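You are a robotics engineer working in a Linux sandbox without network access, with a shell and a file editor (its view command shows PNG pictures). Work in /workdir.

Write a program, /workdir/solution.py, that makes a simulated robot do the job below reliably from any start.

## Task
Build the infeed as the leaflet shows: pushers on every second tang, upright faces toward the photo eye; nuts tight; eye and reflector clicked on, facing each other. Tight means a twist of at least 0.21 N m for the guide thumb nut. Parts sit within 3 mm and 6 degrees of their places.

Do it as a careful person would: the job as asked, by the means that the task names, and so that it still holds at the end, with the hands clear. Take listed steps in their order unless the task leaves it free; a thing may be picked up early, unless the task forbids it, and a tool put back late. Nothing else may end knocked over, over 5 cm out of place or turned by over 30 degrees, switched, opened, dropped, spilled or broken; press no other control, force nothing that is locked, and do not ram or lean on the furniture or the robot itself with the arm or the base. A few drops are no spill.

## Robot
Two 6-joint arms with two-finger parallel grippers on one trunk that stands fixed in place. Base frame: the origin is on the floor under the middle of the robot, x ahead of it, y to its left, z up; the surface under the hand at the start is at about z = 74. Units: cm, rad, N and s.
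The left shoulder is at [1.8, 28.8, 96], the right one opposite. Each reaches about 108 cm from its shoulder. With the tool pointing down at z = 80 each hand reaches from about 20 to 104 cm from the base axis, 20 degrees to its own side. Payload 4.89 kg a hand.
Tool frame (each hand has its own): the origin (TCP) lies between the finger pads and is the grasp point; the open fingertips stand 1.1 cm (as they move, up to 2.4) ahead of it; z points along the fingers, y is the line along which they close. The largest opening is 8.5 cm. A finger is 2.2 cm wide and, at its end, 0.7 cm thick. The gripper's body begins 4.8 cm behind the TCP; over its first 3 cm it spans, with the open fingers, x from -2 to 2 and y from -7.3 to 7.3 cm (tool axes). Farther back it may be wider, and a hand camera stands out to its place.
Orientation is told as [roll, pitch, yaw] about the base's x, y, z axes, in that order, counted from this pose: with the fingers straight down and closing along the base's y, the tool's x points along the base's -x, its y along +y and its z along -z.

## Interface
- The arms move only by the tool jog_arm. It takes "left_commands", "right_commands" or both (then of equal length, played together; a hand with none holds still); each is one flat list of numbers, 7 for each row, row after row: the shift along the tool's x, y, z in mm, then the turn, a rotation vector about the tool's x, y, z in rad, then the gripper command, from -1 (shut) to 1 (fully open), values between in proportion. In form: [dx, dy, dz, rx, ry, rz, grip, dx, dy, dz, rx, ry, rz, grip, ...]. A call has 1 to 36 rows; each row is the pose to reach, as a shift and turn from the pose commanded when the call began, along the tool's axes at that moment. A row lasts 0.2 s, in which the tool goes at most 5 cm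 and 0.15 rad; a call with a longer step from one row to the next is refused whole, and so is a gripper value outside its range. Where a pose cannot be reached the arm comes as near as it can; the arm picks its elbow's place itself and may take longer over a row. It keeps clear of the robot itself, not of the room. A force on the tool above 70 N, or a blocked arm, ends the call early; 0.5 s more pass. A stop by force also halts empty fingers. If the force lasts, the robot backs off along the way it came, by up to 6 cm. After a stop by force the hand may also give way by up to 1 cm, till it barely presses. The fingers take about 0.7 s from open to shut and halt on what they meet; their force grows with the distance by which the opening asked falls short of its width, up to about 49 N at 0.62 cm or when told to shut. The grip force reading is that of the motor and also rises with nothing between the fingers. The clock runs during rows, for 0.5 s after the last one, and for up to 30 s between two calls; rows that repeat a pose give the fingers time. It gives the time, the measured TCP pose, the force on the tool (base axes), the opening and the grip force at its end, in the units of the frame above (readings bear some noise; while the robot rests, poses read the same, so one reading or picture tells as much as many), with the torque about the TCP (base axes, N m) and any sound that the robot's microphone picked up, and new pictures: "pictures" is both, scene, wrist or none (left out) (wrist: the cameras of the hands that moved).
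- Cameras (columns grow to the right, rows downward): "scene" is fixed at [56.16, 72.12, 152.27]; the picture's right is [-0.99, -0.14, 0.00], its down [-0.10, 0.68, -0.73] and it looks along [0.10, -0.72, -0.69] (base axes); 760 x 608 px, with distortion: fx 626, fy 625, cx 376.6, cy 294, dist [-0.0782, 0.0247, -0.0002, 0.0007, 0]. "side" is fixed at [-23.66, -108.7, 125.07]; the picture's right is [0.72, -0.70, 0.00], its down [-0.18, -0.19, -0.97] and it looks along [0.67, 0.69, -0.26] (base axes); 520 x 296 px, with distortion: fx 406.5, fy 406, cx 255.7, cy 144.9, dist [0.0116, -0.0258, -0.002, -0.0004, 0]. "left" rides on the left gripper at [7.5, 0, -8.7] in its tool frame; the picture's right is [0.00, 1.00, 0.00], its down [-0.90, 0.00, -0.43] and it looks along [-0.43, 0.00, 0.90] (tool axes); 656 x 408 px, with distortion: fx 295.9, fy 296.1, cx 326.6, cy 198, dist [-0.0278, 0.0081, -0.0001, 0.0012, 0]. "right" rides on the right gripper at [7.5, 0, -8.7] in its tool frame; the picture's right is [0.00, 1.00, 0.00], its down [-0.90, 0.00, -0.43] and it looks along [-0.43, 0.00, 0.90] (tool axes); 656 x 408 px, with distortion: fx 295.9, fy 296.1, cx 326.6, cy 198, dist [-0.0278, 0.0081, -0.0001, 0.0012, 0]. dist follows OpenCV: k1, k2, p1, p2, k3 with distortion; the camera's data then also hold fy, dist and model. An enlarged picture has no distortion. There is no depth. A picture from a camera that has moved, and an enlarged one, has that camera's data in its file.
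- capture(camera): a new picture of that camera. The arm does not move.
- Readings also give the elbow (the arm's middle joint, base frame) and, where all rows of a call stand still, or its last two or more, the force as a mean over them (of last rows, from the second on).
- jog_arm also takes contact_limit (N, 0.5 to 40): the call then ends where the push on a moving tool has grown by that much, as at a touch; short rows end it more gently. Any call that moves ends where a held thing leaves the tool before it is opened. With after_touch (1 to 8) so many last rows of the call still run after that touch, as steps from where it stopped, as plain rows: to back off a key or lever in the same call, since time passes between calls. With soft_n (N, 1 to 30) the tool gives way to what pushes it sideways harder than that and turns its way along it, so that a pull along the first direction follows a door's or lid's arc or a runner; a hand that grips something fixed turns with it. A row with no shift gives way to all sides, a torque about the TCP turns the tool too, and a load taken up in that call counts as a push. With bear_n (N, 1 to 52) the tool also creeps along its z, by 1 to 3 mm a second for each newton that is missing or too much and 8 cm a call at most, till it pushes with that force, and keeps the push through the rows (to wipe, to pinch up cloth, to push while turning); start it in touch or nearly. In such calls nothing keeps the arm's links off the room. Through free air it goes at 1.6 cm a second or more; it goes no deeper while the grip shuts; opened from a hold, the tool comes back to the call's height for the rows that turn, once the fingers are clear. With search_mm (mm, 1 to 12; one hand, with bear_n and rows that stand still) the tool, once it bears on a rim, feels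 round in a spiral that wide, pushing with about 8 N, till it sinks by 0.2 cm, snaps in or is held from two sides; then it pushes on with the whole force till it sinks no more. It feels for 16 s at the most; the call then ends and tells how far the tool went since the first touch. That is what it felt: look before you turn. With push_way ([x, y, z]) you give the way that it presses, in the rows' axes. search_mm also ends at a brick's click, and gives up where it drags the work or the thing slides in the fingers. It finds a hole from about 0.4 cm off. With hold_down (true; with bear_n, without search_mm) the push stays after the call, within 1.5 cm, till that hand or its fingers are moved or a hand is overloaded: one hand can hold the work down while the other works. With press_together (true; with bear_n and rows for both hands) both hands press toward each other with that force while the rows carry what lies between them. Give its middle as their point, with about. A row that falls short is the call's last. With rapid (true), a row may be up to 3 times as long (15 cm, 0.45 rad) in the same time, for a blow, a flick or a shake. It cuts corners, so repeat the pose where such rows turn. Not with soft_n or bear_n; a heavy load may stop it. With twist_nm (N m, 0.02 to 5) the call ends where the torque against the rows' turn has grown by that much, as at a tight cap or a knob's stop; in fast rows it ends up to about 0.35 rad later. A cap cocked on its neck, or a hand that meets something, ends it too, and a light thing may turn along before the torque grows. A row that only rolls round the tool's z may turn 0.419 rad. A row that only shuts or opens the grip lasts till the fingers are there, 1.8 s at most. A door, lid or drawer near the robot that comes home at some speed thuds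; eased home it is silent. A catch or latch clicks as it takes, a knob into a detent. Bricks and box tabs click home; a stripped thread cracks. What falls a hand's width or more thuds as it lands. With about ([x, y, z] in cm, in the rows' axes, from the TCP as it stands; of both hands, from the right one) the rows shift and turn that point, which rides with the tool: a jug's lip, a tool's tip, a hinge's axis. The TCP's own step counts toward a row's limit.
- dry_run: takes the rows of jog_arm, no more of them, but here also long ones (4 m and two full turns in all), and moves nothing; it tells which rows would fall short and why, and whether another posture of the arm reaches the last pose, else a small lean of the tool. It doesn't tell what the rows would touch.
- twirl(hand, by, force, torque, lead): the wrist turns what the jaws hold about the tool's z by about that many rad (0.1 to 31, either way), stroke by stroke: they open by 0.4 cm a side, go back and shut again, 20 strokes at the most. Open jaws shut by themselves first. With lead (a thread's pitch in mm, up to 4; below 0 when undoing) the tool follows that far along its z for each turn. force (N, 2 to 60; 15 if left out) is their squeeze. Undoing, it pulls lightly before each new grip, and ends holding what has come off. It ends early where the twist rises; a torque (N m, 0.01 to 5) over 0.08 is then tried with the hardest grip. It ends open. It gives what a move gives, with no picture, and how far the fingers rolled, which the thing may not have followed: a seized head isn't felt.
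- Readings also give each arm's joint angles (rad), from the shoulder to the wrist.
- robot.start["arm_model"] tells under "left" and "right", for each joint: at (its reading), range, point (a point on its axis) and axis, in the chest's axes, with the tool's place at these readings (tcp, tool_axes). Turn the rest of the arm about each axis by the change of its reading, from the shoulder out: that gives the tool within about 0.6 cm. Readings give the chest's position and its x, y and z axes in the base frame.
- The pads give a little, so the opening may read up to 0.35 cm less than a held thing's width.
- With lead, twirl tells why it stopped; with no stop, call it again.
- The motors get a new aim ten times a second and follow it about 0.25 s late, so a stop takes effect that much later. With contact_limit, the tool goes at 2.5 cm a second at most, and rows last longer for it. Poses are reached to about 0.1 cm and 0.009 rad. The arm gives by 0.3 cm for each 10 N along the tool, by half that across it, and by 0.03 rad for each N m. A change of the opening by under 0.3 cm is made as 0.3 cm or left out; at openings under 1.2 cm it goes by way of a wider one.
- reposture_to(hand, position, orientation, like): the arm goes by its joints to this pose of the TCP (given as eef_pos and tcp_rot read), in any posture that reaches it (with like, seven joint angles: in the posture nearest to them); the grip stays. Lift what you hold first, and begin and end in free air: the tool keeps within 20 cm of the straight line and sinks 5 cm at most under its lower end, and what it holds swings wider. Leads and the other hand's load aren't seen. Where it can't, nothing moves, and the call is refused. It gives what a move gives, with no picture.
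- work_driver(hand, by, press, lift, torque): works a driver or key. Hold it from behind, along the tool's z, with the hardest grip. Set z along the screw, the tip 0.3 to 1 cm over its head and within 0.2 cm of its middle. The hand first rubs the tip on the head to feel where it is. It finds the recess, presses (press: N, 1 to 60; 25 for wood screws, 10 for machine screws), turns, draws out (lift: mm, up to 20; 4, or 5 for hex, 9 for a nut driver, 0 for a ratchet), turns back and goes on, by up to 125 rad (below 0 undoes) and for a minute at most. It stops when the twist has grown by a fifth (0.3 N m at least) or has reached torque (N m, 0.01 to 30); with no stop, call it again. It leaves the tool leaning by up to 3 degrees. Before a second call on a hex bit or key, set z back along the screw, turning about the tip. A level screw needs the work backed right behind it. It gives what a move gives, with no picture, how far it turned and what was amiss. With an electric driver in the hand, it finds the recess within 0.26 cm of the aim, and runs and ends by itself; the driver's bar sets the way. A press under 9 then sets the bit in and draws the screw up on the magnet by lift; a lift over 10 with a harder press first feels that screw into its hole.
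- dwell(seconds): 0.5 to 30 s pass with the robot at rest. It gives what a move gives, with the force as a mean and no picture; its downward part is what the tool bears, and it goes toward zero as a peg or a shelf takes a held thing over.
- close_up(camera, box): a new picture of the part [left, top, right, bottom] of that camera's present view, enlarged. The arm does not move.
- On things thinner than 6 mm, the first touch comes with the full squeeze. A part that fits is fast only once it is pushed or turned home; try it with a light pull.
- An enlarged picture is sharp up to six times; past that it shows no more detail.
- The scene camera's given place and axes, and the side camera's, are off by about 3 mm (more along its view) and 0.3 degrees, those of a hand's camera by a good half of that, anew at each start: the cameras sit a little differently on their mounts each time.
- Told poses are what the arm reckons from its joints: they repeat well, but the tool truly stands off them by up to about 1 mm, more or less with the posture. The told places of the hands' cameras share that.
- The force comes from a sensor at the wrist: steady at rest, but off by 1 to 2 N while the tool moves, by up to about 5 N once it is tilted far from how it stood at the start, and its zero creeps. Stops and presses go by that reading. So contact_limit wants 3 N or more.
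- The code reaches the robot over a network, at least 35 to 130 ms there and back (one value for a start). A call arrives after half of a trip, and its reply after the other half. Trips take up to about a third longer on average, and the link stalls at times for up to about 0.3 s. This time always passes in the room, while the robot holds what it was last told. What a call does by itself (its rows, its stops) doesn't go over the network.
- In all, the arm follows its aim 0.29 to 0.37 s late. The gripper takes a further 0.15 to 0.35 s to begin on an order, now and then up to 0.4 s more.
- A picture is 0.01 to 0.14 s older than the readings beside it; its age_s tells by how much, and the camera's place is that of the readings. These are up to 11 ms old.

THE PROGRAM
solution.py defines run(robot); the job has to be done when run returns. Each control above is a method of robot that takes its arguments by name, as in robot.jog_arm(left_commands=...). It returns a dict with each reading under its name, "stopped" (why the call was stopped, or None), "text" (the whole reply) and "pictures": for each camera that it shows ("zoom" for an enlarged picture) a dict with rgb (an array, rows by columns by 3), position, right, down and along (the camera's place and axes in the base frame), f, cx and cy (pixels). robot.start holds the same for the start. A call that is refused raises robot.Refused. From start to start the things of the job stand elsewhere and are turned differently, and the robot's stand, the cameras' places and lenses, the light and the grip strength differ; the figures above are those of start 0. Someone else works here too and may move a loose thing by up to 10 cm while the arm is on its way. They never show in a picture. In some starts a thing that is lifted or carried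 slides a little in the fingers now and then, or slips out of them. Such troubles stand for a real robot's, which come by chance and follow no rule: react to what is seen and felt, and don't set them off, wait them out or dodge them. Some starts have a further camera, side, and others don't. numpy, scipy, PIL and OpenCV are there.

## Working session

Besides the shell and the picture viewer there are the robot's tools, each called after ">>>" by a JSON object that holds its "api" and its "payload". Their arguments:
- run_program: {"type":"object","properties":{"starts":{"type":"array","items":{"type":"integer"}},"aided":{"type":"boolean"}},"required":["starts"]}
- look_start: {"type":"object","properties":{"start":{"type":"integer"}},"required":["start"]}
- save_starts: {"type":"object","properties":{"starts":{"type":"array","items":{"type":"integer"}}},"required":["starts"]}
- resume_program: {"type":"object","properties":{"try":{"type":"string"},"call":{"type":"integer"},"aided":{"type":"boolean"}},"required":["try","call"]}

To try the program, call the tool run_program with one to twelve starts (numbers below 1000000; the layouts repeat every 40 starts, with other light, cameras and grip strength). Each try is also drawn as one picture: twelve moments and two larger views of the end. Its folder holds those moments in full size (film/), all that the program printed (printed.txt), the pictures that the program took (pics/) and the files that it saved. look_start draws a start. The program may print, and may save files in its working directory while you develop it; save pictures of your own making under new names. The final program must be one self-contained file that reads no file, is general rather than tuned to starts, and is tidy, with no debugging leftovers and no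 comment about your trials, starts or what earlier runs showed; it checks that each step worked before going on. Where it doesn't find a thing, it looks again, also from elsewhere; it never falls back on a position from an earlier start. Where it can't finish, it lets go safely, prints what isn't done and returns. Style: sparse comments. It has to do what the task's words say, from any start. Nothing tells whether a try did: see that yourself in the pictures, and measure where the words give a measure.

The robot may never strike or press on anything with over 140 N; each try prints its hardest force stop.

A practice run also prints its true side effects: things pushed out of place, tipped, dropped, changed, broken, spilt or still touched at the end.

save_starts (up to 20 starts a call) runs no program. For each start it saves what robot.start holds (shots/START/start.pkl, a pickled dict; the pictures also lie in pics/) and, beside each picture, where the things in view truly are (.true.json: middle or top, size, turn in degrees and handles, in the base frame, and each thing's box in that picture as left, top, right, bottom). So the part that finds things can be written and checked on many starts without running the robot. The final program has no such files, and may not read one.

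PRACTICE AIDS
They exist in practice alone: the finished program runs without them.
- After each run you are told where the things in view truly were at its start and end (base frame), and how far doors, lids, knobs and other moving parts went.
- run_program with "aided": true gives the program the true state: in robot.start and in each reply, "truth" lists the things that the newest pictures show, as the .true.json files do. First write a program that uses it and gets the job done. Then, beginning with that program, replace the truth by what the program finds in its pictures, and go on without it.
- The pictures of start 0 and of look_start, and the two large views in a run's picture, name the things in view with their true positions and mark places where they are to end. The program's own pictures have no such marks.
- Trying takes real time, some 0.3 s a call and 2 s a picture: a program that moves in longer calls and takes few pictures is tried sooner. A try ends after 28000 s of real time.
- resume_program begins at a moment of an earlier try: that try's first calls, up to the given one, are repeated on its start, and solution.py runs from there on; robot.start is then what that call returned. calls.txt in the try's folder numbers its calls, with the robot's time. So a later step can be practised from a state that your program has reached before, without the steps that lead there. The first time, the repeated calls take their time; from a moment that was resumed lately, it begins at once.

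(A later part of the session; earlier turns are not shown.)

```bash
cd /workdir && cat dev/a_geom.py dev/b_shape.py dev/c_parts.py
```

```text
"""Builds the infeed: pushers, wear strips, side guides, thumb nuts, photo eye and reflector.

Lengths are in cm, poses are 4 x 4 matrices in the base frame.
"""
import contextlib
import functools
import itertools
import re

import cv2
import numpy as np
from scipy import ndimage
from scipy.spatial.transform import Rotation

HANDS = ("left", "right")
X, Y, Z = np.eye(3)
TOOL_DOWN = np.diag([-1.0, 1.0, -1.0])
TABLE = 74.0
OPEN = 8.5


# ---------------------------------------------------------------- geometry

def rot(vector):
    return cv2.Rodrigues(np.asarray(vector, float))[0]


def rotvec(matrix):
    return Rotation.from_matrix(matrix[:3, :3]).as_rotvec()


def pose(place=(0, 0, 0), turn=None):
    T = np.eye(4)
    T[:3, 3] = place
    if turn is not None:
        T[:3, :3] = turn
    return T


def inv(T):
    return pose(-T[:3, :3].T @ T[:3, 3], T[:3, :3].T)


def apply(T, points):
    return np.asarray(points, float) @ T[:3, :3].T + T[:3, 3]


def shifted(T, by):
    return pose(T[:3, 3] + by, T[:3, :3])


def unit(v):
    return v / (np.linalg.norm(v, axis=-1, keepdims=True) + 1e-12)


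def wrap(angle):
    return (angle + np.pi) % (2 * np.pi) - np.pi


def heading(v):
    return np.arctan2(v[1], v[0])


def lean_between(a, b):
    """Rotation vector of the shortest turn from direction a to direction b."""
    axis = np.cross(a, b)
    return unit(axis) * np.arctan2(np.linalg.norm(axis), a @ b)


def grid_of(*axes):
    return np.stack(np.meshgrid(*axes, indexing="ij"), -1).reshape(-1, len(axes))


def tool_turn(yaw, lean=(0, 0, 0)):
    return rot(lean) @ rot(Z * yaw) @ TOOL_DOWN


def yaw_and_lean(T):
    lean = lean_between(-Z, T[:3, 2])
    return heading(-(rot(-lean) @ T[:3, 0])), lean


# ---------------------------------------------------------------- shapes

class Shape:
    """Convex prisms with points sampled along their edges."""

    def __init__(self, spacing):
        self.spacing = spacing
        self.planes, self.boxes, self.solids, self.samples = [], [], [], []

    def edge(self, a, b, face, other, weight, outline_only=False):
        length = np.linalg.norm(b - a)
        count, weight = int(length / self.spacing + 0.637) or 1, weight * (0.3 if length > 20 else 1)
        for t in (np.arange(count) + 0.5) / count:
            self.samples.append([*(a + t * (b - a)), *unit(b - a), *face, *other, weight, outline_only])

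    def prism(self, outline, low, high, frame=np.eye(4), weight=1.0, smooth=False, open_foot=False):
        outline = np.asarray(outline, float)
        foot, top = (apply(frame, np.c_[outline, np.full(len(outline), z)]) for z in (low, high))
        up = frame[:3, 2]
        sides = unit(np.cross(np.roll(foot, -1, 0) - foot, up))
        for i in range(len(outline) if weight else 0):
            self.edge(top[i - 1], top[i], up, sides[i - 1], weight)
            self.edge(foot[i], top[i], sides[i - 1], sides[i], weight, smooth)
            if not open_foot:
                self.edge(foot[i - 1], foot[i], -up, sides[i - 1], weight)
        normals = np.vstack([sides, up, -up])
        self.planes.append(np.c_[normals, np.sum(normals * np.vstack([foot, top[0], foot[0]]), 1)])
        self.solids.append(np.vstack([foot, top]))
        least, most = np.r_[outline.min(0), low], np.r_[outline.max(0), high]
        self.boxes.append((frame @ pose((least + most) / 2), (most - least) / 2))
        return self

    def box(self, xs, ys, zs, **options):
        (x0, x1), (y0, y1) = sorted(xs), sorted(ys)
        return self.prism([(x0, y0), (x1, y0), (x1, y1), (x0, y1)], *zs, **options)

    def rod(self, x, y, radius, zs, sides=24, **options):
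        turns = np.arange(sides) * 2 * np.pi / sides
        self.prism(np.c_[np.cos(turns), np.sin(turns)] * radius + [x, y], *zs, smooth=True, **options)
        if radius > 1:
            frame, half = self.boxes.pop()
            self.boxes += [(frame @ pose(turn=rot(Z * k * np.pi / 4)), half * [1, 0.41, 1]) for k in range(4)]
        return self

    def mark(self, corners, normal, weight=1.0):
        corners = np.asarray(corners, float)
        for a, b in zip(np.roll(corners, 1, 0), corners):
            self.edge(a, b, normal, normal, weight)
        return self

    def ring(self, centre, radius, normal=Z, weight=1.0):
        turns = np.arange(24) * np.pi / 12
        return self.mark(np.c_[np.cos(turns), np.sin(turns), 0 * turns] * radius + centre, normal, weight)

    def done(self):
        table = np.array(self.samples).reshape(-1, 14)
        self.points, self.tangents, self.faces, self.others = (table[:, i:i + 3] for i in (0, 3, 6, 9))
        self.weights, self.outline_only = table[:, 12], table[:, 13] > 0
        self.corners = np.vstack(self.solids)
        self.middle = (self.corners.min(0) + self.corners.max(0)) / 2
        self.radius = np.linalg.norm(self.corners - self.middle, axis=1).max()
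        self.levers = np.sqrt(self.radius ** 2 - np.ptp(self.corners, axis=0) ** 2 / 4)
        self.frames = np.array([frame for frame, _ in self.boxes])
        self.halves = np.array([half for _, half in self.boxes])
        return self

    def skin(self, solid, density):
        """Points spread evenly over the bare faces of one solid, each with its normal."""
        low, size = self.solids[solid].min(0) - 0.25, np.ptp(self.solids[solid], axis=0) + 0.5
        cloud = low + size * (np.arange(2 * density * size.prod())[:, None] * [0.8191725, 0.6710436, 0.5497005] % 1)
        rows = []
        for *normal, offset in self.planes[solid]:
            height = cloud @ normal - offset
            points = (cloud - np.outer(height, normal))[np.abs(height) < 0.25]
            depths = np.array([(points @ planes[:, :3].T - planes[:, 3]).max(1) for planes in self.planes])
            rows += [[*point, *normal] for point in points[(depths[solid] < 1e-6) & (np.sum(depths < 1e-6, 0) == 1)]]
        return np.array(rows).reshape(-1, 6)

    def hits(self, T, eye, points, grow=0.0):
        """For each solid and each ray from the eye through a point: where it enters, as a share of the way there."""
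        eye, points = apply(inv(T), eye), apply(inv(T), points)
        entries = np.full((len(self.planes), len(points)), np.inf)
        rays = points - eye
        near = np.linalg.norm(np.cross(unit(rays), self.middle - eye), axis=1) < self.radius + 2 * grow
        for entry, planes in zip(entries, self.planes if near.any() else ()):
            rate = rays[near] @ planes[:, :3].T
            t = (planes[:, 3] + grow - planes[:, :3] @ eye) / np.where(rate == 0, 1e-12, rate)
            enter = np.maximum(np.where(rate < 0, t, -np.inf).max(1), 0)
            entry[near] = np.where(enter < np.where(rate >= 0, t, np.inf).min(1), enter, np.inf)
        return entries

    def hides(self, T, eye, points, grow=0.0):
        return self.hits(T, eye, points, grow).min(0) < 1


# ---------------------------------------------------------------- the kit
# Conveyor frame: origin on the deck at the middle tang, x toward the photo eye, y toward the eye's side.
# Part frames: origin under the socket or between the holes, z up as built, x the way the part faces.

DECK = 4.4
TANG_PITCH = 3.81
STUD = np.array([8.5, 3.5, 2.6])
PEG = np.array([16.2, 4.0, 2.5])
ACROSS_Y = pose(turn=rot(X * np.pi / 2))
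ALONG_X = pose(turn=np.column_stack([Y, Z, X]))
HALF_TURN = pose(turn=rot(Z * np.pi))
SIGNS = ((1, 1), (-1, 1), (-1, -1), (1, -1))


def rectangle(x, y, z, half_x, half_y):
    return [(x + i * half_x, y + j * half_y, z) for i, j in SIGNS]


def conveyor_shape():
    shape = Shape(0.25)
    for side in (1, -1):
        y = side * PEG[1]
        shape.box((-14.42, 17.9), (side * 1.03, side * 5.97), (-2.5, 0), weight=0.4)
        shape.box((PEG[0] - 1.07, PEG[0] + 1.07), (y - 1.08, y + 1.08), (0, 1.26))
        shape.box((PEG[0] - 0.42, PEG[0] + 0.42), (y - 0.42, y + 0.42), (1.26, PEG[2] - 0.1), weight=0)
        shape.mark(rectangle(PEG[0], y, PEG[2], 0.3, 0.3), Z, 2)
    for i, j in SIGNS:
        shape.rod(i * STUD[0], j * STUD[1], 0.4, (0, STUD[2] - 0.1), sides=8, weight=0)
        shape.ring(STUD * [i, j, 1], 0.3)
    for x in np.arange(-3, 4) * TANG_PITCH:
        shape.mark(rectangle(x, 0, -0.22, 1.19, 0.8), Z)
        shape.box((x - 0.5, x + 0.5), (-0.2, 0.2), (-0.22, 1.22), weight=0.5)
        shape.mark(rectangle(x, 0, 1.41, 0.4, 0.1), Z)
    shape.box((-14.4, 17.9), (-1.03, 1.03), (-2.5, -0.3), weight=0)
    for x in (-10.9, 14.4):
        shape.box((x - 1.5, x + 1.5), (-5.5, 5.5), (-DECK, -2.5), weight=0)
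        shape.box((x - 1.5, x + 1.5), (-8.6, 8.6), (-DECK, 0.4 - DECK), weight=0)
        for y in (-7.3, 7.3):
            shape.rod(x, y, 0.8, (-DECK, 1.1 - DECK), sides=8, weight=0)
    return shape.done()


def leaflet_shape():
    sheet = pose((0, -9.4, 0.2), rot(-X * 0.5))
    shape = Shape(1.0).box((-21, 21), (0, 0.2), (0, 30), frame=sheet)
    shape.box((-21, 21), (-9.2, 9.65), (0, 0.3), weight=0)
    return shape.box((-15, 15), (0.3, 10), (6, 28), frame=sheet, weight=0).done()


def finger_reach(gap):
    """How far the fingertips stand ahead of the TCP."""
    return np.sqrt(5.75 ** 2 - (gap / 2 - 0.565) ** 2) - 3.33


@functools.lru_cache(maxsize=None)
def gripper_shape(gap, whole=True):
    tip, inner = finger_reach(gap), gap / 2
    shape = Shape(1.0)
    stairs = ((1.1, 0, 0.72, 0, 1), (1.1, 0, 1.38, 0.7, 4), (1.9, 0, 2.0, 3.9, 4.6), (1.9, 1, 3.3, 4.5, 5.6),
              (1.9, 2, min(4.7, 7.3 - inner), 5.6, 7.3))
    for side, (wide, within, without, near, far) in itertools.product((1, -1), stairs):
        ys = side * (max(inner - within, min(inner, 0.8)) - 0.2 * (not whole)), side * (inner + without)
        shape.box((-wide, wide), ys, (tip - far, tip - near), weight=0)
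    shape.box((-2, 2), (-6.1 - 0.14 * gap, 6.1 + 0.14 * gap), (-9.5, -4.8), weight=0)
    if whole:
        shape.box((-5.6, 3.8), (-4.3, 4.3), (-21, -7.8), weight=0)
        shape.box((-6.5, 6.5), (-6.5, 6.5), (-30, -18), weight=0)
        shape.box((3.8, 9.8), (-2.2, 2.2), (-12.2, -8.9), weight=0)
    return shape.done()


class Kind:
    """One sort of part.

    paints: the colours of its solids, the most telling one first.
    grips: closing axis, width, a point between the faces, and how far past it the fingertips go.
    rests: the direction that points down as it may lie, and how many turns it then is from upright.
    """

    def __init__(self, name, shape, paints, grips, rests, twins=(), turned=False, hull=None):
        self.name, self.shape, self.paints, self.grips = name, shape.done(), paints, grips
        self.paint, self.painted = next(iter(paints.items()))
        self.twins, self.turned = [np.eye(4), *twins], turned
        self.long = self.shape.radius > 10
        density = 1.0 if self.long else 4.0
        self.skins = {paint: hull.skin(0, density) if hull else np.vstack([shape.skin(i, density) for i in solids])
                      for paint, solids in paints.items()}
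        self.rests = [(unit(np.array(down, float)), turns) for down, turns in rests]

    def lying(self, down, place, yaw):
        """Its pose on the table with its middle over `place`."""
        turn = rot(Z * yaw) @ (rot(lean_between(down, -Z)) if down[2] < 0.999 else rot(X * np.pi))
        middle = turn @ self.shape.middle
        return pose((place[0] - middle[0], place[1] - middle[1], TABLE - (self.shape.corners @ turn[2]).min()), turn)

    def rest(self, T):
        return max(self.rests, key=lambda rest: -rest[0] @ T[2, :3])

    def plain(self, T):
        """Of the poses that look the same as T, the one for which the rests and grips are given."""
        if self.turned:
            return T @ pose(turn=rot(Z * heading(-T[2])))
        if self is STRIP and T[2, 2] < 0:
            return T @ pose(2 * self.shape.middle, rot(X * np.pi))
        return T



CONVEYOR, LEAFLET = conveyor_shape(), leaflet_shape()
BENCH = Shape(1.0).box((-63.3, 66.7), (-26.8, 43), (-DECK - 3, -DECK), weight=0).done()
SURROUNDINGS = (Shape(1.0).box((-64, -33), (21.5, 43), (-DECK, 9.5 - DECK), weight=0)
                .box((-64, 67), (41, 50), (-DECK, 80), weight=0).done())
PUSHER = Kind(
    "pusher",
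    Shape(0.15).prism([(-1.08, 0), (1.08, 0), (1.08, 4.56), (0.49, 4.56), (-1.08, 2.12)], -0.79, 0.79, ACROSS_Y),
    {"warm": [0]}, [(Y, 1.6, (0, 0, 2.1), 0.5), (X, 2.2, (0, 0, 1.5), 0.6)],
    [(-Z, 0), (Y, 1), (-Y, 1), (X, 1), (-X, 1), ((-2.44, 0, 1.57), 2)])
STRIP = Kind(
    "wear strip",
    Shape(0.3).box((-13.48, 13.48), (-2.39, 2.39), (0, 1.19)).ring((8.5, 0, 1.19), 0.6).ring((-8.5, 0, 1.19), 0.6),
    {"green": [0]}, [(Y, 4.8, (0, 0, 0.6), 0.3)], [(-Z, 0)], [HALF_TURN])
GUIDE = Kind(
    "side guide",
    Shape(0.3).box((-13.5, 13.5), (-1.25, 1.37), (0, 0.37)).box((-13.5, 13.5), (1.37, 1.74), (0, 2.05))
    .ring((8.5, 0, 0.37), 0.5).ring((-8.5, 0, 0.37), 0.5),
    {"pale": [0, 1]}, [(Y, 0.4, (0, 1.555, 1.3), 0.55)], [(-Z, 0), (Y, 1)],
    hull=Shape(1.0).prism([(-1.25, 0), (1.74, 0), (1.74, 2.05), (1.37, 2.05), (-1.25, 0.37)], -13.5, 13.5, ALONG_X))
NUT = Kind(
    "thumb nut",
    Shape(0.15).rod(0, 0, 1.39, (2.11, 3.1), weight=0.5).rod(0, 0, 1.32, (3.1, 3.2), open_foot=True)
    .rod(0, 0, 0.79, (0, 2.11)).ring((0, 0, 3.2), 0.48),
    {"dark": [0, 1], "brass": [2]}, [(Y, 2.8, (0, 0, 2.65), 0.55)],
    [(-Z, 0), ((2.11, 0, -0.6), 1), (X, 1), (Z, 2)], turned=True)
EYE = Kind(
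    "photo eye",
    Shape(0.15).box((-1.19, 1.19), (-1.18, 1.18), (0, 3.59)).rod(0, 2.35, 0.72, (1.19, 1.6), frame=ALONG_X, weight=2)
    .rod(0, 2.57, 0.36, (-1.98, -1.19), frame=ALONG_X, weight=2).mark(rectangle(0, 0, 0, 0.56, 0.56), -Z, 2),
    {"blue": [0]},
    [(Y, 2.4, (0, 0, 2.0), 0.6), (X, 3.6, (-0.19, 0, 2.5), 0.6), (Z, 3.6, (0, 0, 1.8), 0.6)],
    [(Y, 1), (-Y, 1), (-Z, 0), (Z, 2), ((1.63, 0, -0.41), 1), ((-2.21, 0, -0.79), 1)])
REFLECTOR = Kind(
    "reflector",
    Shape(0.15).box((-0.88, 0.88), (-1.19, 1.19), (0, 3.59)).box((0.88, 1.23), (-0.99, 0.99), (1.21, 3.38), weight=2)
    .mark(rectangle(0, 0, 0, 0.56, 0.56), -Z, 2),
    {"warm": [1], "pale": [0]},
    [(Y, 2.4, (0, 0, 2.0), 0.6), (X, 2.15, (0.18, 0, 2.3), 0.6), (Z, 3.6, (0, 0, 1.8), 0.6)],
    [(-X, 1), (-Z, 0), (Y, 1), (-Y, 1), (X, 1), (Z, 2)])
KIT = {PUSHER: 4, STRIP: 2, GUIDE: 2, NUT: 4, EYE: 1, REFLECTOR: 1}
```

```bash
cd /workdir && cat dev/d_kin.py dev/e_fit.py dev/g_robot.py
```

```text
# ---------------------------------------------------------------- arm kinematics

class Kinematics:
    """Closed-form reach and wrist angle of one arm, in its elbow-up posture."""

    def __init__(self, start, hand):
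        model = start["arm_model"][hand]
        point = np.array(model["point"]) + start["chest position"]
        axis = np.array(model["axis"])
        tcp = np.array(model["tcp"]) + start["chest position"]
        tool = np.array(model["tool_axes"])
        across = axis[1]

        def span(a, b):
            return np.linalg.norm(np.cross(a - b, across))

        self.base = point[0]
        self.side = (point[5] - point[0]) @ across
        self.upper, self.fore = span(point[3], point[1]), span(point[4], point[3])
        self.shortest, self.longest = 27.0, self.upper + self.fore
        self.link = abs((point[6] - point[5]) @ axis[5])
        self.length = (tcp - point[5]) @ tool[2]
        self.limit = model["range"][6][1]

    def solve(self, T):
        """For one pose or a stack: the arm's stretch in cm, the wrist's roll from its middle, and its bend."""
        x, y, z, place = np.moveaxis(T[..., :3, :], -1, 0)
        centre = place - self.length * z - self.base
        radius = np.maximum(np.linalg.norm(centre[..., :2], axis=-1), abs(self.side) + 1e-6)
        swing = np.arctan2(centre[..., 1], centre[..., 0]) - np.arcsin(self.side / radius)
        across = np.stack([-np.sin(swing), np.cos(swing), 0 * swing], -1)
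        ahead = np.cross(z, across)
        stretch = np.linalg.norm(centre - self.link * unit(ahead) - self.side * across, axis=-1)
        roll = np.arctan2(np.sum(ahead * y, -1), -np.sum(ahead * x, -1))
        return stretch, -roll, np.linalg.norm(ahead, axis=-1)

    def spare(self, T):
        """Spare reach in cm; negative where the arm cannot take the pose or back away from it."""
        stretch, roll, bend = self.solve(T)
        spare = np.minimum(self.longest - stretch, self.solve(T @ pose(-10 * Z))[0] - self.shortest)
        return np.where((np.abs(roll) < self.limit - 0.15) & (bend > 0.4), spare, -10.0)


# ---------------------------------------------------------------- fitting shapes to pictures

class View:
    """A picture with its camera, and what the grippers may hide in it."""

    def __init__(self, picture, correction=np.eye(4)):
        self.rgb = picture["rgb"].astype(np.float32)
        axes = np.column_stack([picture["right"], picture["down"], picture["along"]])
        self.told = pose(picture["position"], Rotation.from_matrix(axes).as_matrix())
        self.T = self.told @ correction
        self.focal = np.array([picture["f"], picture.get("fy", picture["f"])])
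        self.centre = np.array([picture["cx"], picture["cy"]])
        self.dist = np.array(picture.get("dist", np.zeros(5)), float)
        self.size = np.array(self.rgb.shape[1::-1])
        self.blockers = []

    def pixels(self, local):
        x, y = np.moveaxis(local[..., :2] / np.maximum(local[..., 2:], 0.05), -1, 0)
        k1, k2, p1, p2, k3 = self.dist
        r2 = np.minimum(x * x + y * y, 4.0)
        gain = 1 + r2 * (k1 + r2 * (k2 + r2 * k3))
        bent = [x * gain + 2 * p1 * x * y + p2 * (r2 + 2 * x * x), y * gain + p1 * (r2 + 2 * y * y) + 2 * p2 * x * y]
        return np.stack(bent, -1) * self.focal + self.centre

    def project(self, points):
        return self.pixels(apply(inv(self.T), points))

    def ground(self, pixels, height):
        """Where the rays through these pixels meet a level plane."""
        lens = np.array([[self.focal[0], 0, self.centre[0]], [0, self.focal[1], self.centre[1]], [0, 0, 1]])
        flat = cv2.undistortPoints(np.asarray(pixels, float).reshape(-1, 1, 2), lens, self.dist)[:, 0]
        rays = np.c_[flat, np.ones(len(flat))] @ self.T[:3, :3].T
        return self.T[:3, 3] + rays * (height - self.T[2, 3]) / np.minimum(rays[:, 2:], -1e-3)

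    def sample(self, pixels, image=None):
        pixels = np.asarray(pixels, np.float32)
        return cv2.remap(self.rgb if image is None else image, pixels[..., 0], pixels[..., 1], cv2.INTER_LINEAR,
                         borderMode=cv2.BORDER_REPLICATE)

    def sees(self, points, others=(), margin=3):
        local = apply(inv(self.T), points)
        pixels = self.pixels(local)
        seen = np.all((pixels > margin) & (pixels < self.size - 1 - margin), -1) & (local[..., 2] > 2)
        for shape, T in [*self.blockers, *others]:
            if seen.any():
                seen[seen] = ~shape.hides(T, self.T[:3, 3], points[seen], 0.06)
        return seen


class Edges:
    """The contrast across each visible edge point of a shape, out to `reach` on either side."""

    def __init__(self, view, shape, T, reach, others=()):
        self.view = view
        eye = apply(inv(T), view.T[:3, 3])
        sight = unit(eye - shape.points)
        facing = np.sum(sight * shape.faces, 1), np.sum(sight * shape.others, 1)
        most, least = np.maximum(*facing), np.minimum(*facing)
        keep = np.where(shape.outline_only, (most > 0) & (least <= 0), most > 0.03)
        keep &= np.abs(np.sum(sight * shape.tangents, 1)) < 0.95
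        lifted = apply(T, shape.points + 0.08 * unit(shape.faces + shape.others))
        keep[keep] = view.sees(lifted[keep], others)
        keep[keep] = ~shape.hides(T, view.T[:3, 3], lifted[keep])
        self.count = int(keep.sum())
        if not self.count:
            return
        self.points, self.weights = shape.points[keep], shape.weights[keep]
        local = apply(inv(view.T) @ T, self.points)
        self.scale = view.focal[0] / np.median(local[:, 2])
        self.start = view.pixels(local)
        along = unit(view.project(apply(T, self.points + 0.01 * shape.tangents[keep])) - self.start)
        self.across = along[:, ::-1] * [1, -1]
        self.span = int(reach * self.scale) + 4
        steps = np.arange(-self.span - 1, self.span + 2)
        line = self.start[:, None] + steps[:, None] * self.across[:, None]
        profile = sum(view.sample(line + s * along[:, None]) for s in (-2, -1, 0, 1, 2)) / 5
        profile = ndimage.gaussian_filter1d(profile, 0.7, axis=1, mode="nearest")
        self.slope = np.linalg.norm(profile[:, 2:] - profile[:, :-2], axis=2)
        contrast = self.slope / (np.linalg.norm(profile[:, 1:-1], axis=2) + 50)
        peak = self.slope >= ndimage.maximum_filter1d(self.slope, 3, axis=1)
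        peak[:, [0, -1]] = False
        self.strength = peak * contrast ** 2 / (contrast ** 2 + 0.07 ** 2)

    def offsets(self, T, camera=None):
        moved = self.view.pixels(apply(inv(self.view.T if camera is None else camera) @ T, self.points))
        return np.sum((moved - self.start) * self.across, 1)

    def nearest(self, expected, width):
        """Sub-pixel offset and weight of the best edge near each expected offset."""
        steps = np.arange(-self.span, self.span + 1)
        merit = self.strength * np.sqrt(self.slope) * np.exp(-0.5 * ((steps - expected[:, None]) / width) ** 2)
        rows, best = np.arange(self.count), np.clip(merit.argmax(1), 1, 2 * self.span - 1)
        a, b, c = (self.slope[rows, best + i] for i in (-1, 0, 1))
        fine = np.clip(0.5 * (c - a) / np.maximum(2 * b - a - c, 1e-6), -0.5, 0.5)
        return steps[best] + fine, self.strength[rows, best] * self.weights


def robust_solve(groups, predict, prior, widths=(0.06, 0.04, 0.03)):
    """Parameters that bring predict(edges, parameters) onto the edges found; `prior` holds their spreads."""
    values = np.zeros(len(prior))
    step = np.eye(len(prior)) * 1e-4
    for width in widths:
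        found = [g.nearest(predict(g, values), max(width * g.scale, 1.0)) for g in groups]
        for _ in range(3):
            normal = np.diag(1 / np.square(prior))
            pull = -normal @ values
            for g, (target, weight) in zip(groups, found):
                now = predict(g, values)
                slopes = np.stack([predict(g, values + s) - now for s in step], 1) / 1e-4
                spread = max(width * g.scale / 2, 0.5)
                weight = weight / (1 + ((target - now) / spread) ** 2) / (4 * spread ** 2)
                normal += slopes.T @ (slopes * weight[:, None])
                pull += slopes.T @ (weight * (target - now))
            values = values + np.linalg.solve(normal, pull)
    return values


def agreement(groups, T):
    """Share of the visible edge points that lie on an edge of the picture."""
    hit = total = 0.0
    for g in groups:
        now = g.offsets(T)
        width = max(0.04 * g.scale, 1.0)
        target, weight = g.nearest(now, width)
        hit += np.sum(weight * np.exp(-0.5 * ((target - now) / width) ** 2))
        total += g.weights.sum()
    return hit / max(total, 1e-9)


def fit(views, shape, T, freedom, others=(), frame=None):
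    """Moves a shape from T onto its edges in the views. Gives the pose, the agreement and the number of points.

    `freedom` is how far it may shift along and turn about the axes of `frame` (level, at its middle, if left out).
    """
    freedom = np.asarray(freedom, float)
    free = np.flatnonzero(freedom)
    frame = pose(apply(T, shape.middle)) if frame is None else frame
    lever = np.where(free < 3, 1.0, shape.radius)

    def moved(T, values):
        twist = np.zeros(6)
        twist[free] = values
        return frame @ pose(twist[:3], rot(twist[3:])) @ inv(frame) @ T

    def look(T, reach):
        return [g for g in (Edges(view, shape, T, reach, others) for view in views) if g.count]

    span = freedom[free] * lever
    for _ in range(2):
        groups = look(T, np.linalg.norm(span))
        if not groups:
            return T, 0.0, 0
        pitch = max(np.sort(span)[-3:].max() / 7, 0.03)
        axes = [np.arange(-int(s / pitch), int(s / pitch) + 1) * pitch for s in span]
        grid = np.stack(np.meshgrid(*axes), -1).reshape(-1, len(free)) / lever
        score = -0.01 * np.linalg.norm(grid / freedom[free], axis=1) * sum(g.weights.sum() for g in groups)
        for g in groups:
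            slopes = np.stack([g.offsets(moved(T, s)) for s in np.eye(len(free)) * 1e-3], 1) / 1e-3
            blur = max(0.6 * pitch * g.scale, 0.8)
            soft = np.minimum(ndimage.gaussian_filter1d(g.strength, blur, axis=1) * blur * 2.5,
                              ndimage.maximum_filter1d(g.strength, 2 * int(2 * blur) + 1, axis=1))
            index = np.clip(np.rint(grid @ slopes.T).astype(int) + g.span, 0, 2 * g.span)
            score += soft[np.arange(g.count), index] @ g.weights
        T = moved(T, grid[score.argmax()])
        if pitch < 0.07:
            break
        span = np.minimum(span, 1.5 * pitch)
    groups = look(T, 0.15)
    if not groups:
        return T, 0.0, 0
    T = moved(T, robust_solve(groups, lambda g, values: g.offsets(moved(T, values)), freedom[free] / 2))
    return T, agreement(groups, T), sum(g.count for g in groups)


def polish(views, shape, T, others):
    """As `fit`, but free in all six ways and from close to the mark."""
    def moved(T, twist):
        return T @ pose(shape.middle + twist[:3], rot(twist[3:])) @ pose(-shape.middle)

    for width in (0.16, 0.1, 0.06, 0.04):
        groups = [g for g in (Edges(view, shape, T, 2 * width, others) for view in views) if g.count]
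        prior = 0.2 / np.r_[1, 1, 1, shape.levers]
        T = moved(T, robust_solve(groups, lambda g, twist: g.offsets(moved(T, twist)), prior, [width]))
    return T, agreement(groups, T), sum(g.count for g in groups)


def calibrate(looks, shape, T):
    """The error of a hand camera's mount, from two sets of pictures of a level shape at opposite turns of the hand."""
    places = [fit(views, shape, T, (0.8, 0.8, 0.5, 0, 0, 0))[0][:3, 3] for views in looks]
    T = pose([*np.mean(places, 0)[:2], T[2, 3]], T[:3, :3])
    correction = pose(np.mean([(T[:3, 3] - place) @ views[0].told[:3, :3] for place, views in zip(places, looks)], 0))
    views = sum(looks, [])
    prior = [0.2, 0.2, 0.2, 0.003, 0.003, 0.003, 0.5, 0.5, 0.02]

    def placed(values):
        return pose(T[:3, 3] + [*values[6:8], 0], rot(Z * values[8]) @ T[:3, :3])

    def predict(edges, values):
        return edges.offsets(placed(values), edges.view.T @ pose(values[:3], rot(values[3:6])))

    for width in (0.15, 0.08, 0.05):
        for view in views:
            view.T = view.told @ correction
        groups = [g for g in (Edges(view, shape, T, 2 * width) for view in views) if g.count]
        values = robust_solve(groups, predict, prior, (width, 0.7 * width))
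        T, correction = placed(values), correction @ pose(values[:3], rot(values[3:6]))
    for view in views:
        view.T = view.told @ correction
    return correction, T, agreement([g for g in (Edges(view, shape, T, 0.1) for view in views) if g.count], T)


# ---------------------------------------------------------------- the arms

class Trouble(Exception):
    """A step that did not work out and may be tried again."""


class Stuck(Exception):
    """The job cannot be finished."""


class Arm:
    """One arm with its gripper and camera."""

    def __init__(self, robot, hand, readings):
        self.robot, self.hand, self.readings = robot, hand, readings
        self.side = 1 if hand == "left" else -1
        self.kin = Kinematics(robot.start, hand)
        self.aim = self.tool = self.measured()
        self.opening, self.snapped = OPEN, False
        self.lens = View(robot.start["pictures"][hand])
        self.mount = inv(self.tool) @ self.lens.told
        self.correction = np.eye(4)

    def read(self, name):
        return self.readings[f"{self.hand}_{name}"]

    def measured(self):
        return pose(self.read("eef_pos"), Rotation.from_euler("xyz", self.read("tcp_rot")).as_matrix() @ TOOL_DOWN)

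    @property
    def gap(self):
        return self.read("finger_gap")

    @property
    def holds(self):
        return not self.opening and self.gap > 0.1

    def ask(self, control, **arguments):
        try:
            return getattr(self.robot, control)(**arguments)
        except self.robot.Refused as refusal:
            raise Trouble(f"{control} was refused: {refusal}") from None

    def call(self, control, aim=None, **arguments):
        """Runs a control and keeps track of the commanded pose, from which the next rows count."""
        reply = self.ask(control, **arguments)
        self.readings.update(reply)
        self.snapped |= "snap" in reply["text"]
        tool = self.tool = self.measured()
        if aim is None or reply["stopped"]:
            self.aim = tool
        else:
            shift = np.clip(aim[:3, 3] - tool[:3, 3], -0.07, 0.07)
            turn = np.clip(rotvec(aim[:3, :3] @ tool[:3, :3].T), -0.006, 0.006)
            self.aim = pose(tool[:3, 3] + shift, rot(turn) @ tool[:3, :3])
        return reply

    def line(self, A, B, step):
        """Poses from A to B, turning the way that the wrist's range allows."""
        (yaw, lean), (end_yaw, end_lean) = yaw_and_lean(A), yaw_and_lean(B)
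        roll = self.kin.solve(B)[1] - self.kin.solve(A)[1]
        turn, tilt, shift = roll + wrap(end_yaw - yaw - roll), end_lean - lean, B[:3, 3] - A[:3, 3]
        count = int(max(np.linalg.norm(shift) / step, (abs(turn) + np.linalg.norm(tilt)) / 0.14)) + 1
        return [pose(A[:3, 3] + t * shift, tool_turn(yaw + t * turn, lean + t * tilt))
                for t in np.arange(1, count + 1) / count]

    def move(self, *goals, step=4.0, opening=None, hold=0, **options):
        """Goes through the goals in straight lines. Gives the reason if it was stopped."""
        if opening is not None:
            self.opening = opening
        path = [self.aim]
        for goal in goals:
            path += self.line(path[-1], goal, step)
        path = path[1:] + path[-1:] * hold
        while path:
            rows = []
            while path and len(rows) < 36 * 7 and np.linalg.norm(rotvec(inv(self.aim) @ path[0])) < 2.9:
                aim = path.pop(0)
                row = inv(self.aim) @ aim
                rows += [*row[:3, 3] * 10, *rotvec(row), self.opening / OPEN * 2 - 1]
            stopped = self.call("jog_arm", aim, **{f"{self.hand}_commands": list(map(float, rows))}, **options)["stopped"]
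            if not stopped and "bear_n" not in options:
                short = inv(self.aim) @ aim
                stopped = (np.linalg.norm(short[:3, 3]) > 0.9 or np.linalg.norm(rotvec(short)) > 0.05) and "it fell short"
            if stopped:
                return stopped
        return None

    def grip(self, opening):
        self.move(opening=opening, hold=2)

    def within_reach(self, T, spare):
        kin = self.kin
        inward = unit((kin.base - T[:3, 3]) * [1, 1, 0])
        for _ in range(40):
            stretch = kin.solve(T)[0]
            excess = stretch - np.clip(stretch, kin.shortest, kin.longest - spare)
            if abs(excess) < 0.01:
                break
            T = shifted(T, np.clip(excess, -1, 1) * inward)
        return T

    def view(self, points=None, margin=0.8):
        """A picture from the hand's camera, enlarged round the points if there are any."""
        if points is None:
            reply = self.ask("capture", camera=self.hand)
        else:
            local = apply(inv(self.tool @ self.mount @ self.correction), points)
            pixels, size = self.lens.pixels(local), self.lens.size
            border = margin * self.lens.focal[0] / np.median(local[:, 2])
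            half = size / 2 * np.clip(np.max((np.ptp(pixels, axis=0) + 2 * border) / size), 1 / 5, 0.99)
            middle = np.clip((pixels.min(0) + pixels.max(0)) / 2, half, size - half)
            reply = self.ask("close_up", camera=self.hand, box=[*map(float, np.r_[middle - half, middle + half])])
        picture, = reply["pictures"].values()
        view = View(picture, self.correction)
        self.tool = view.told @ inv(self.mount)
        view.blockers = [(gripper_shape(round(min(self.gap, OPEN), 1), False), self.tool)]
        return view
```

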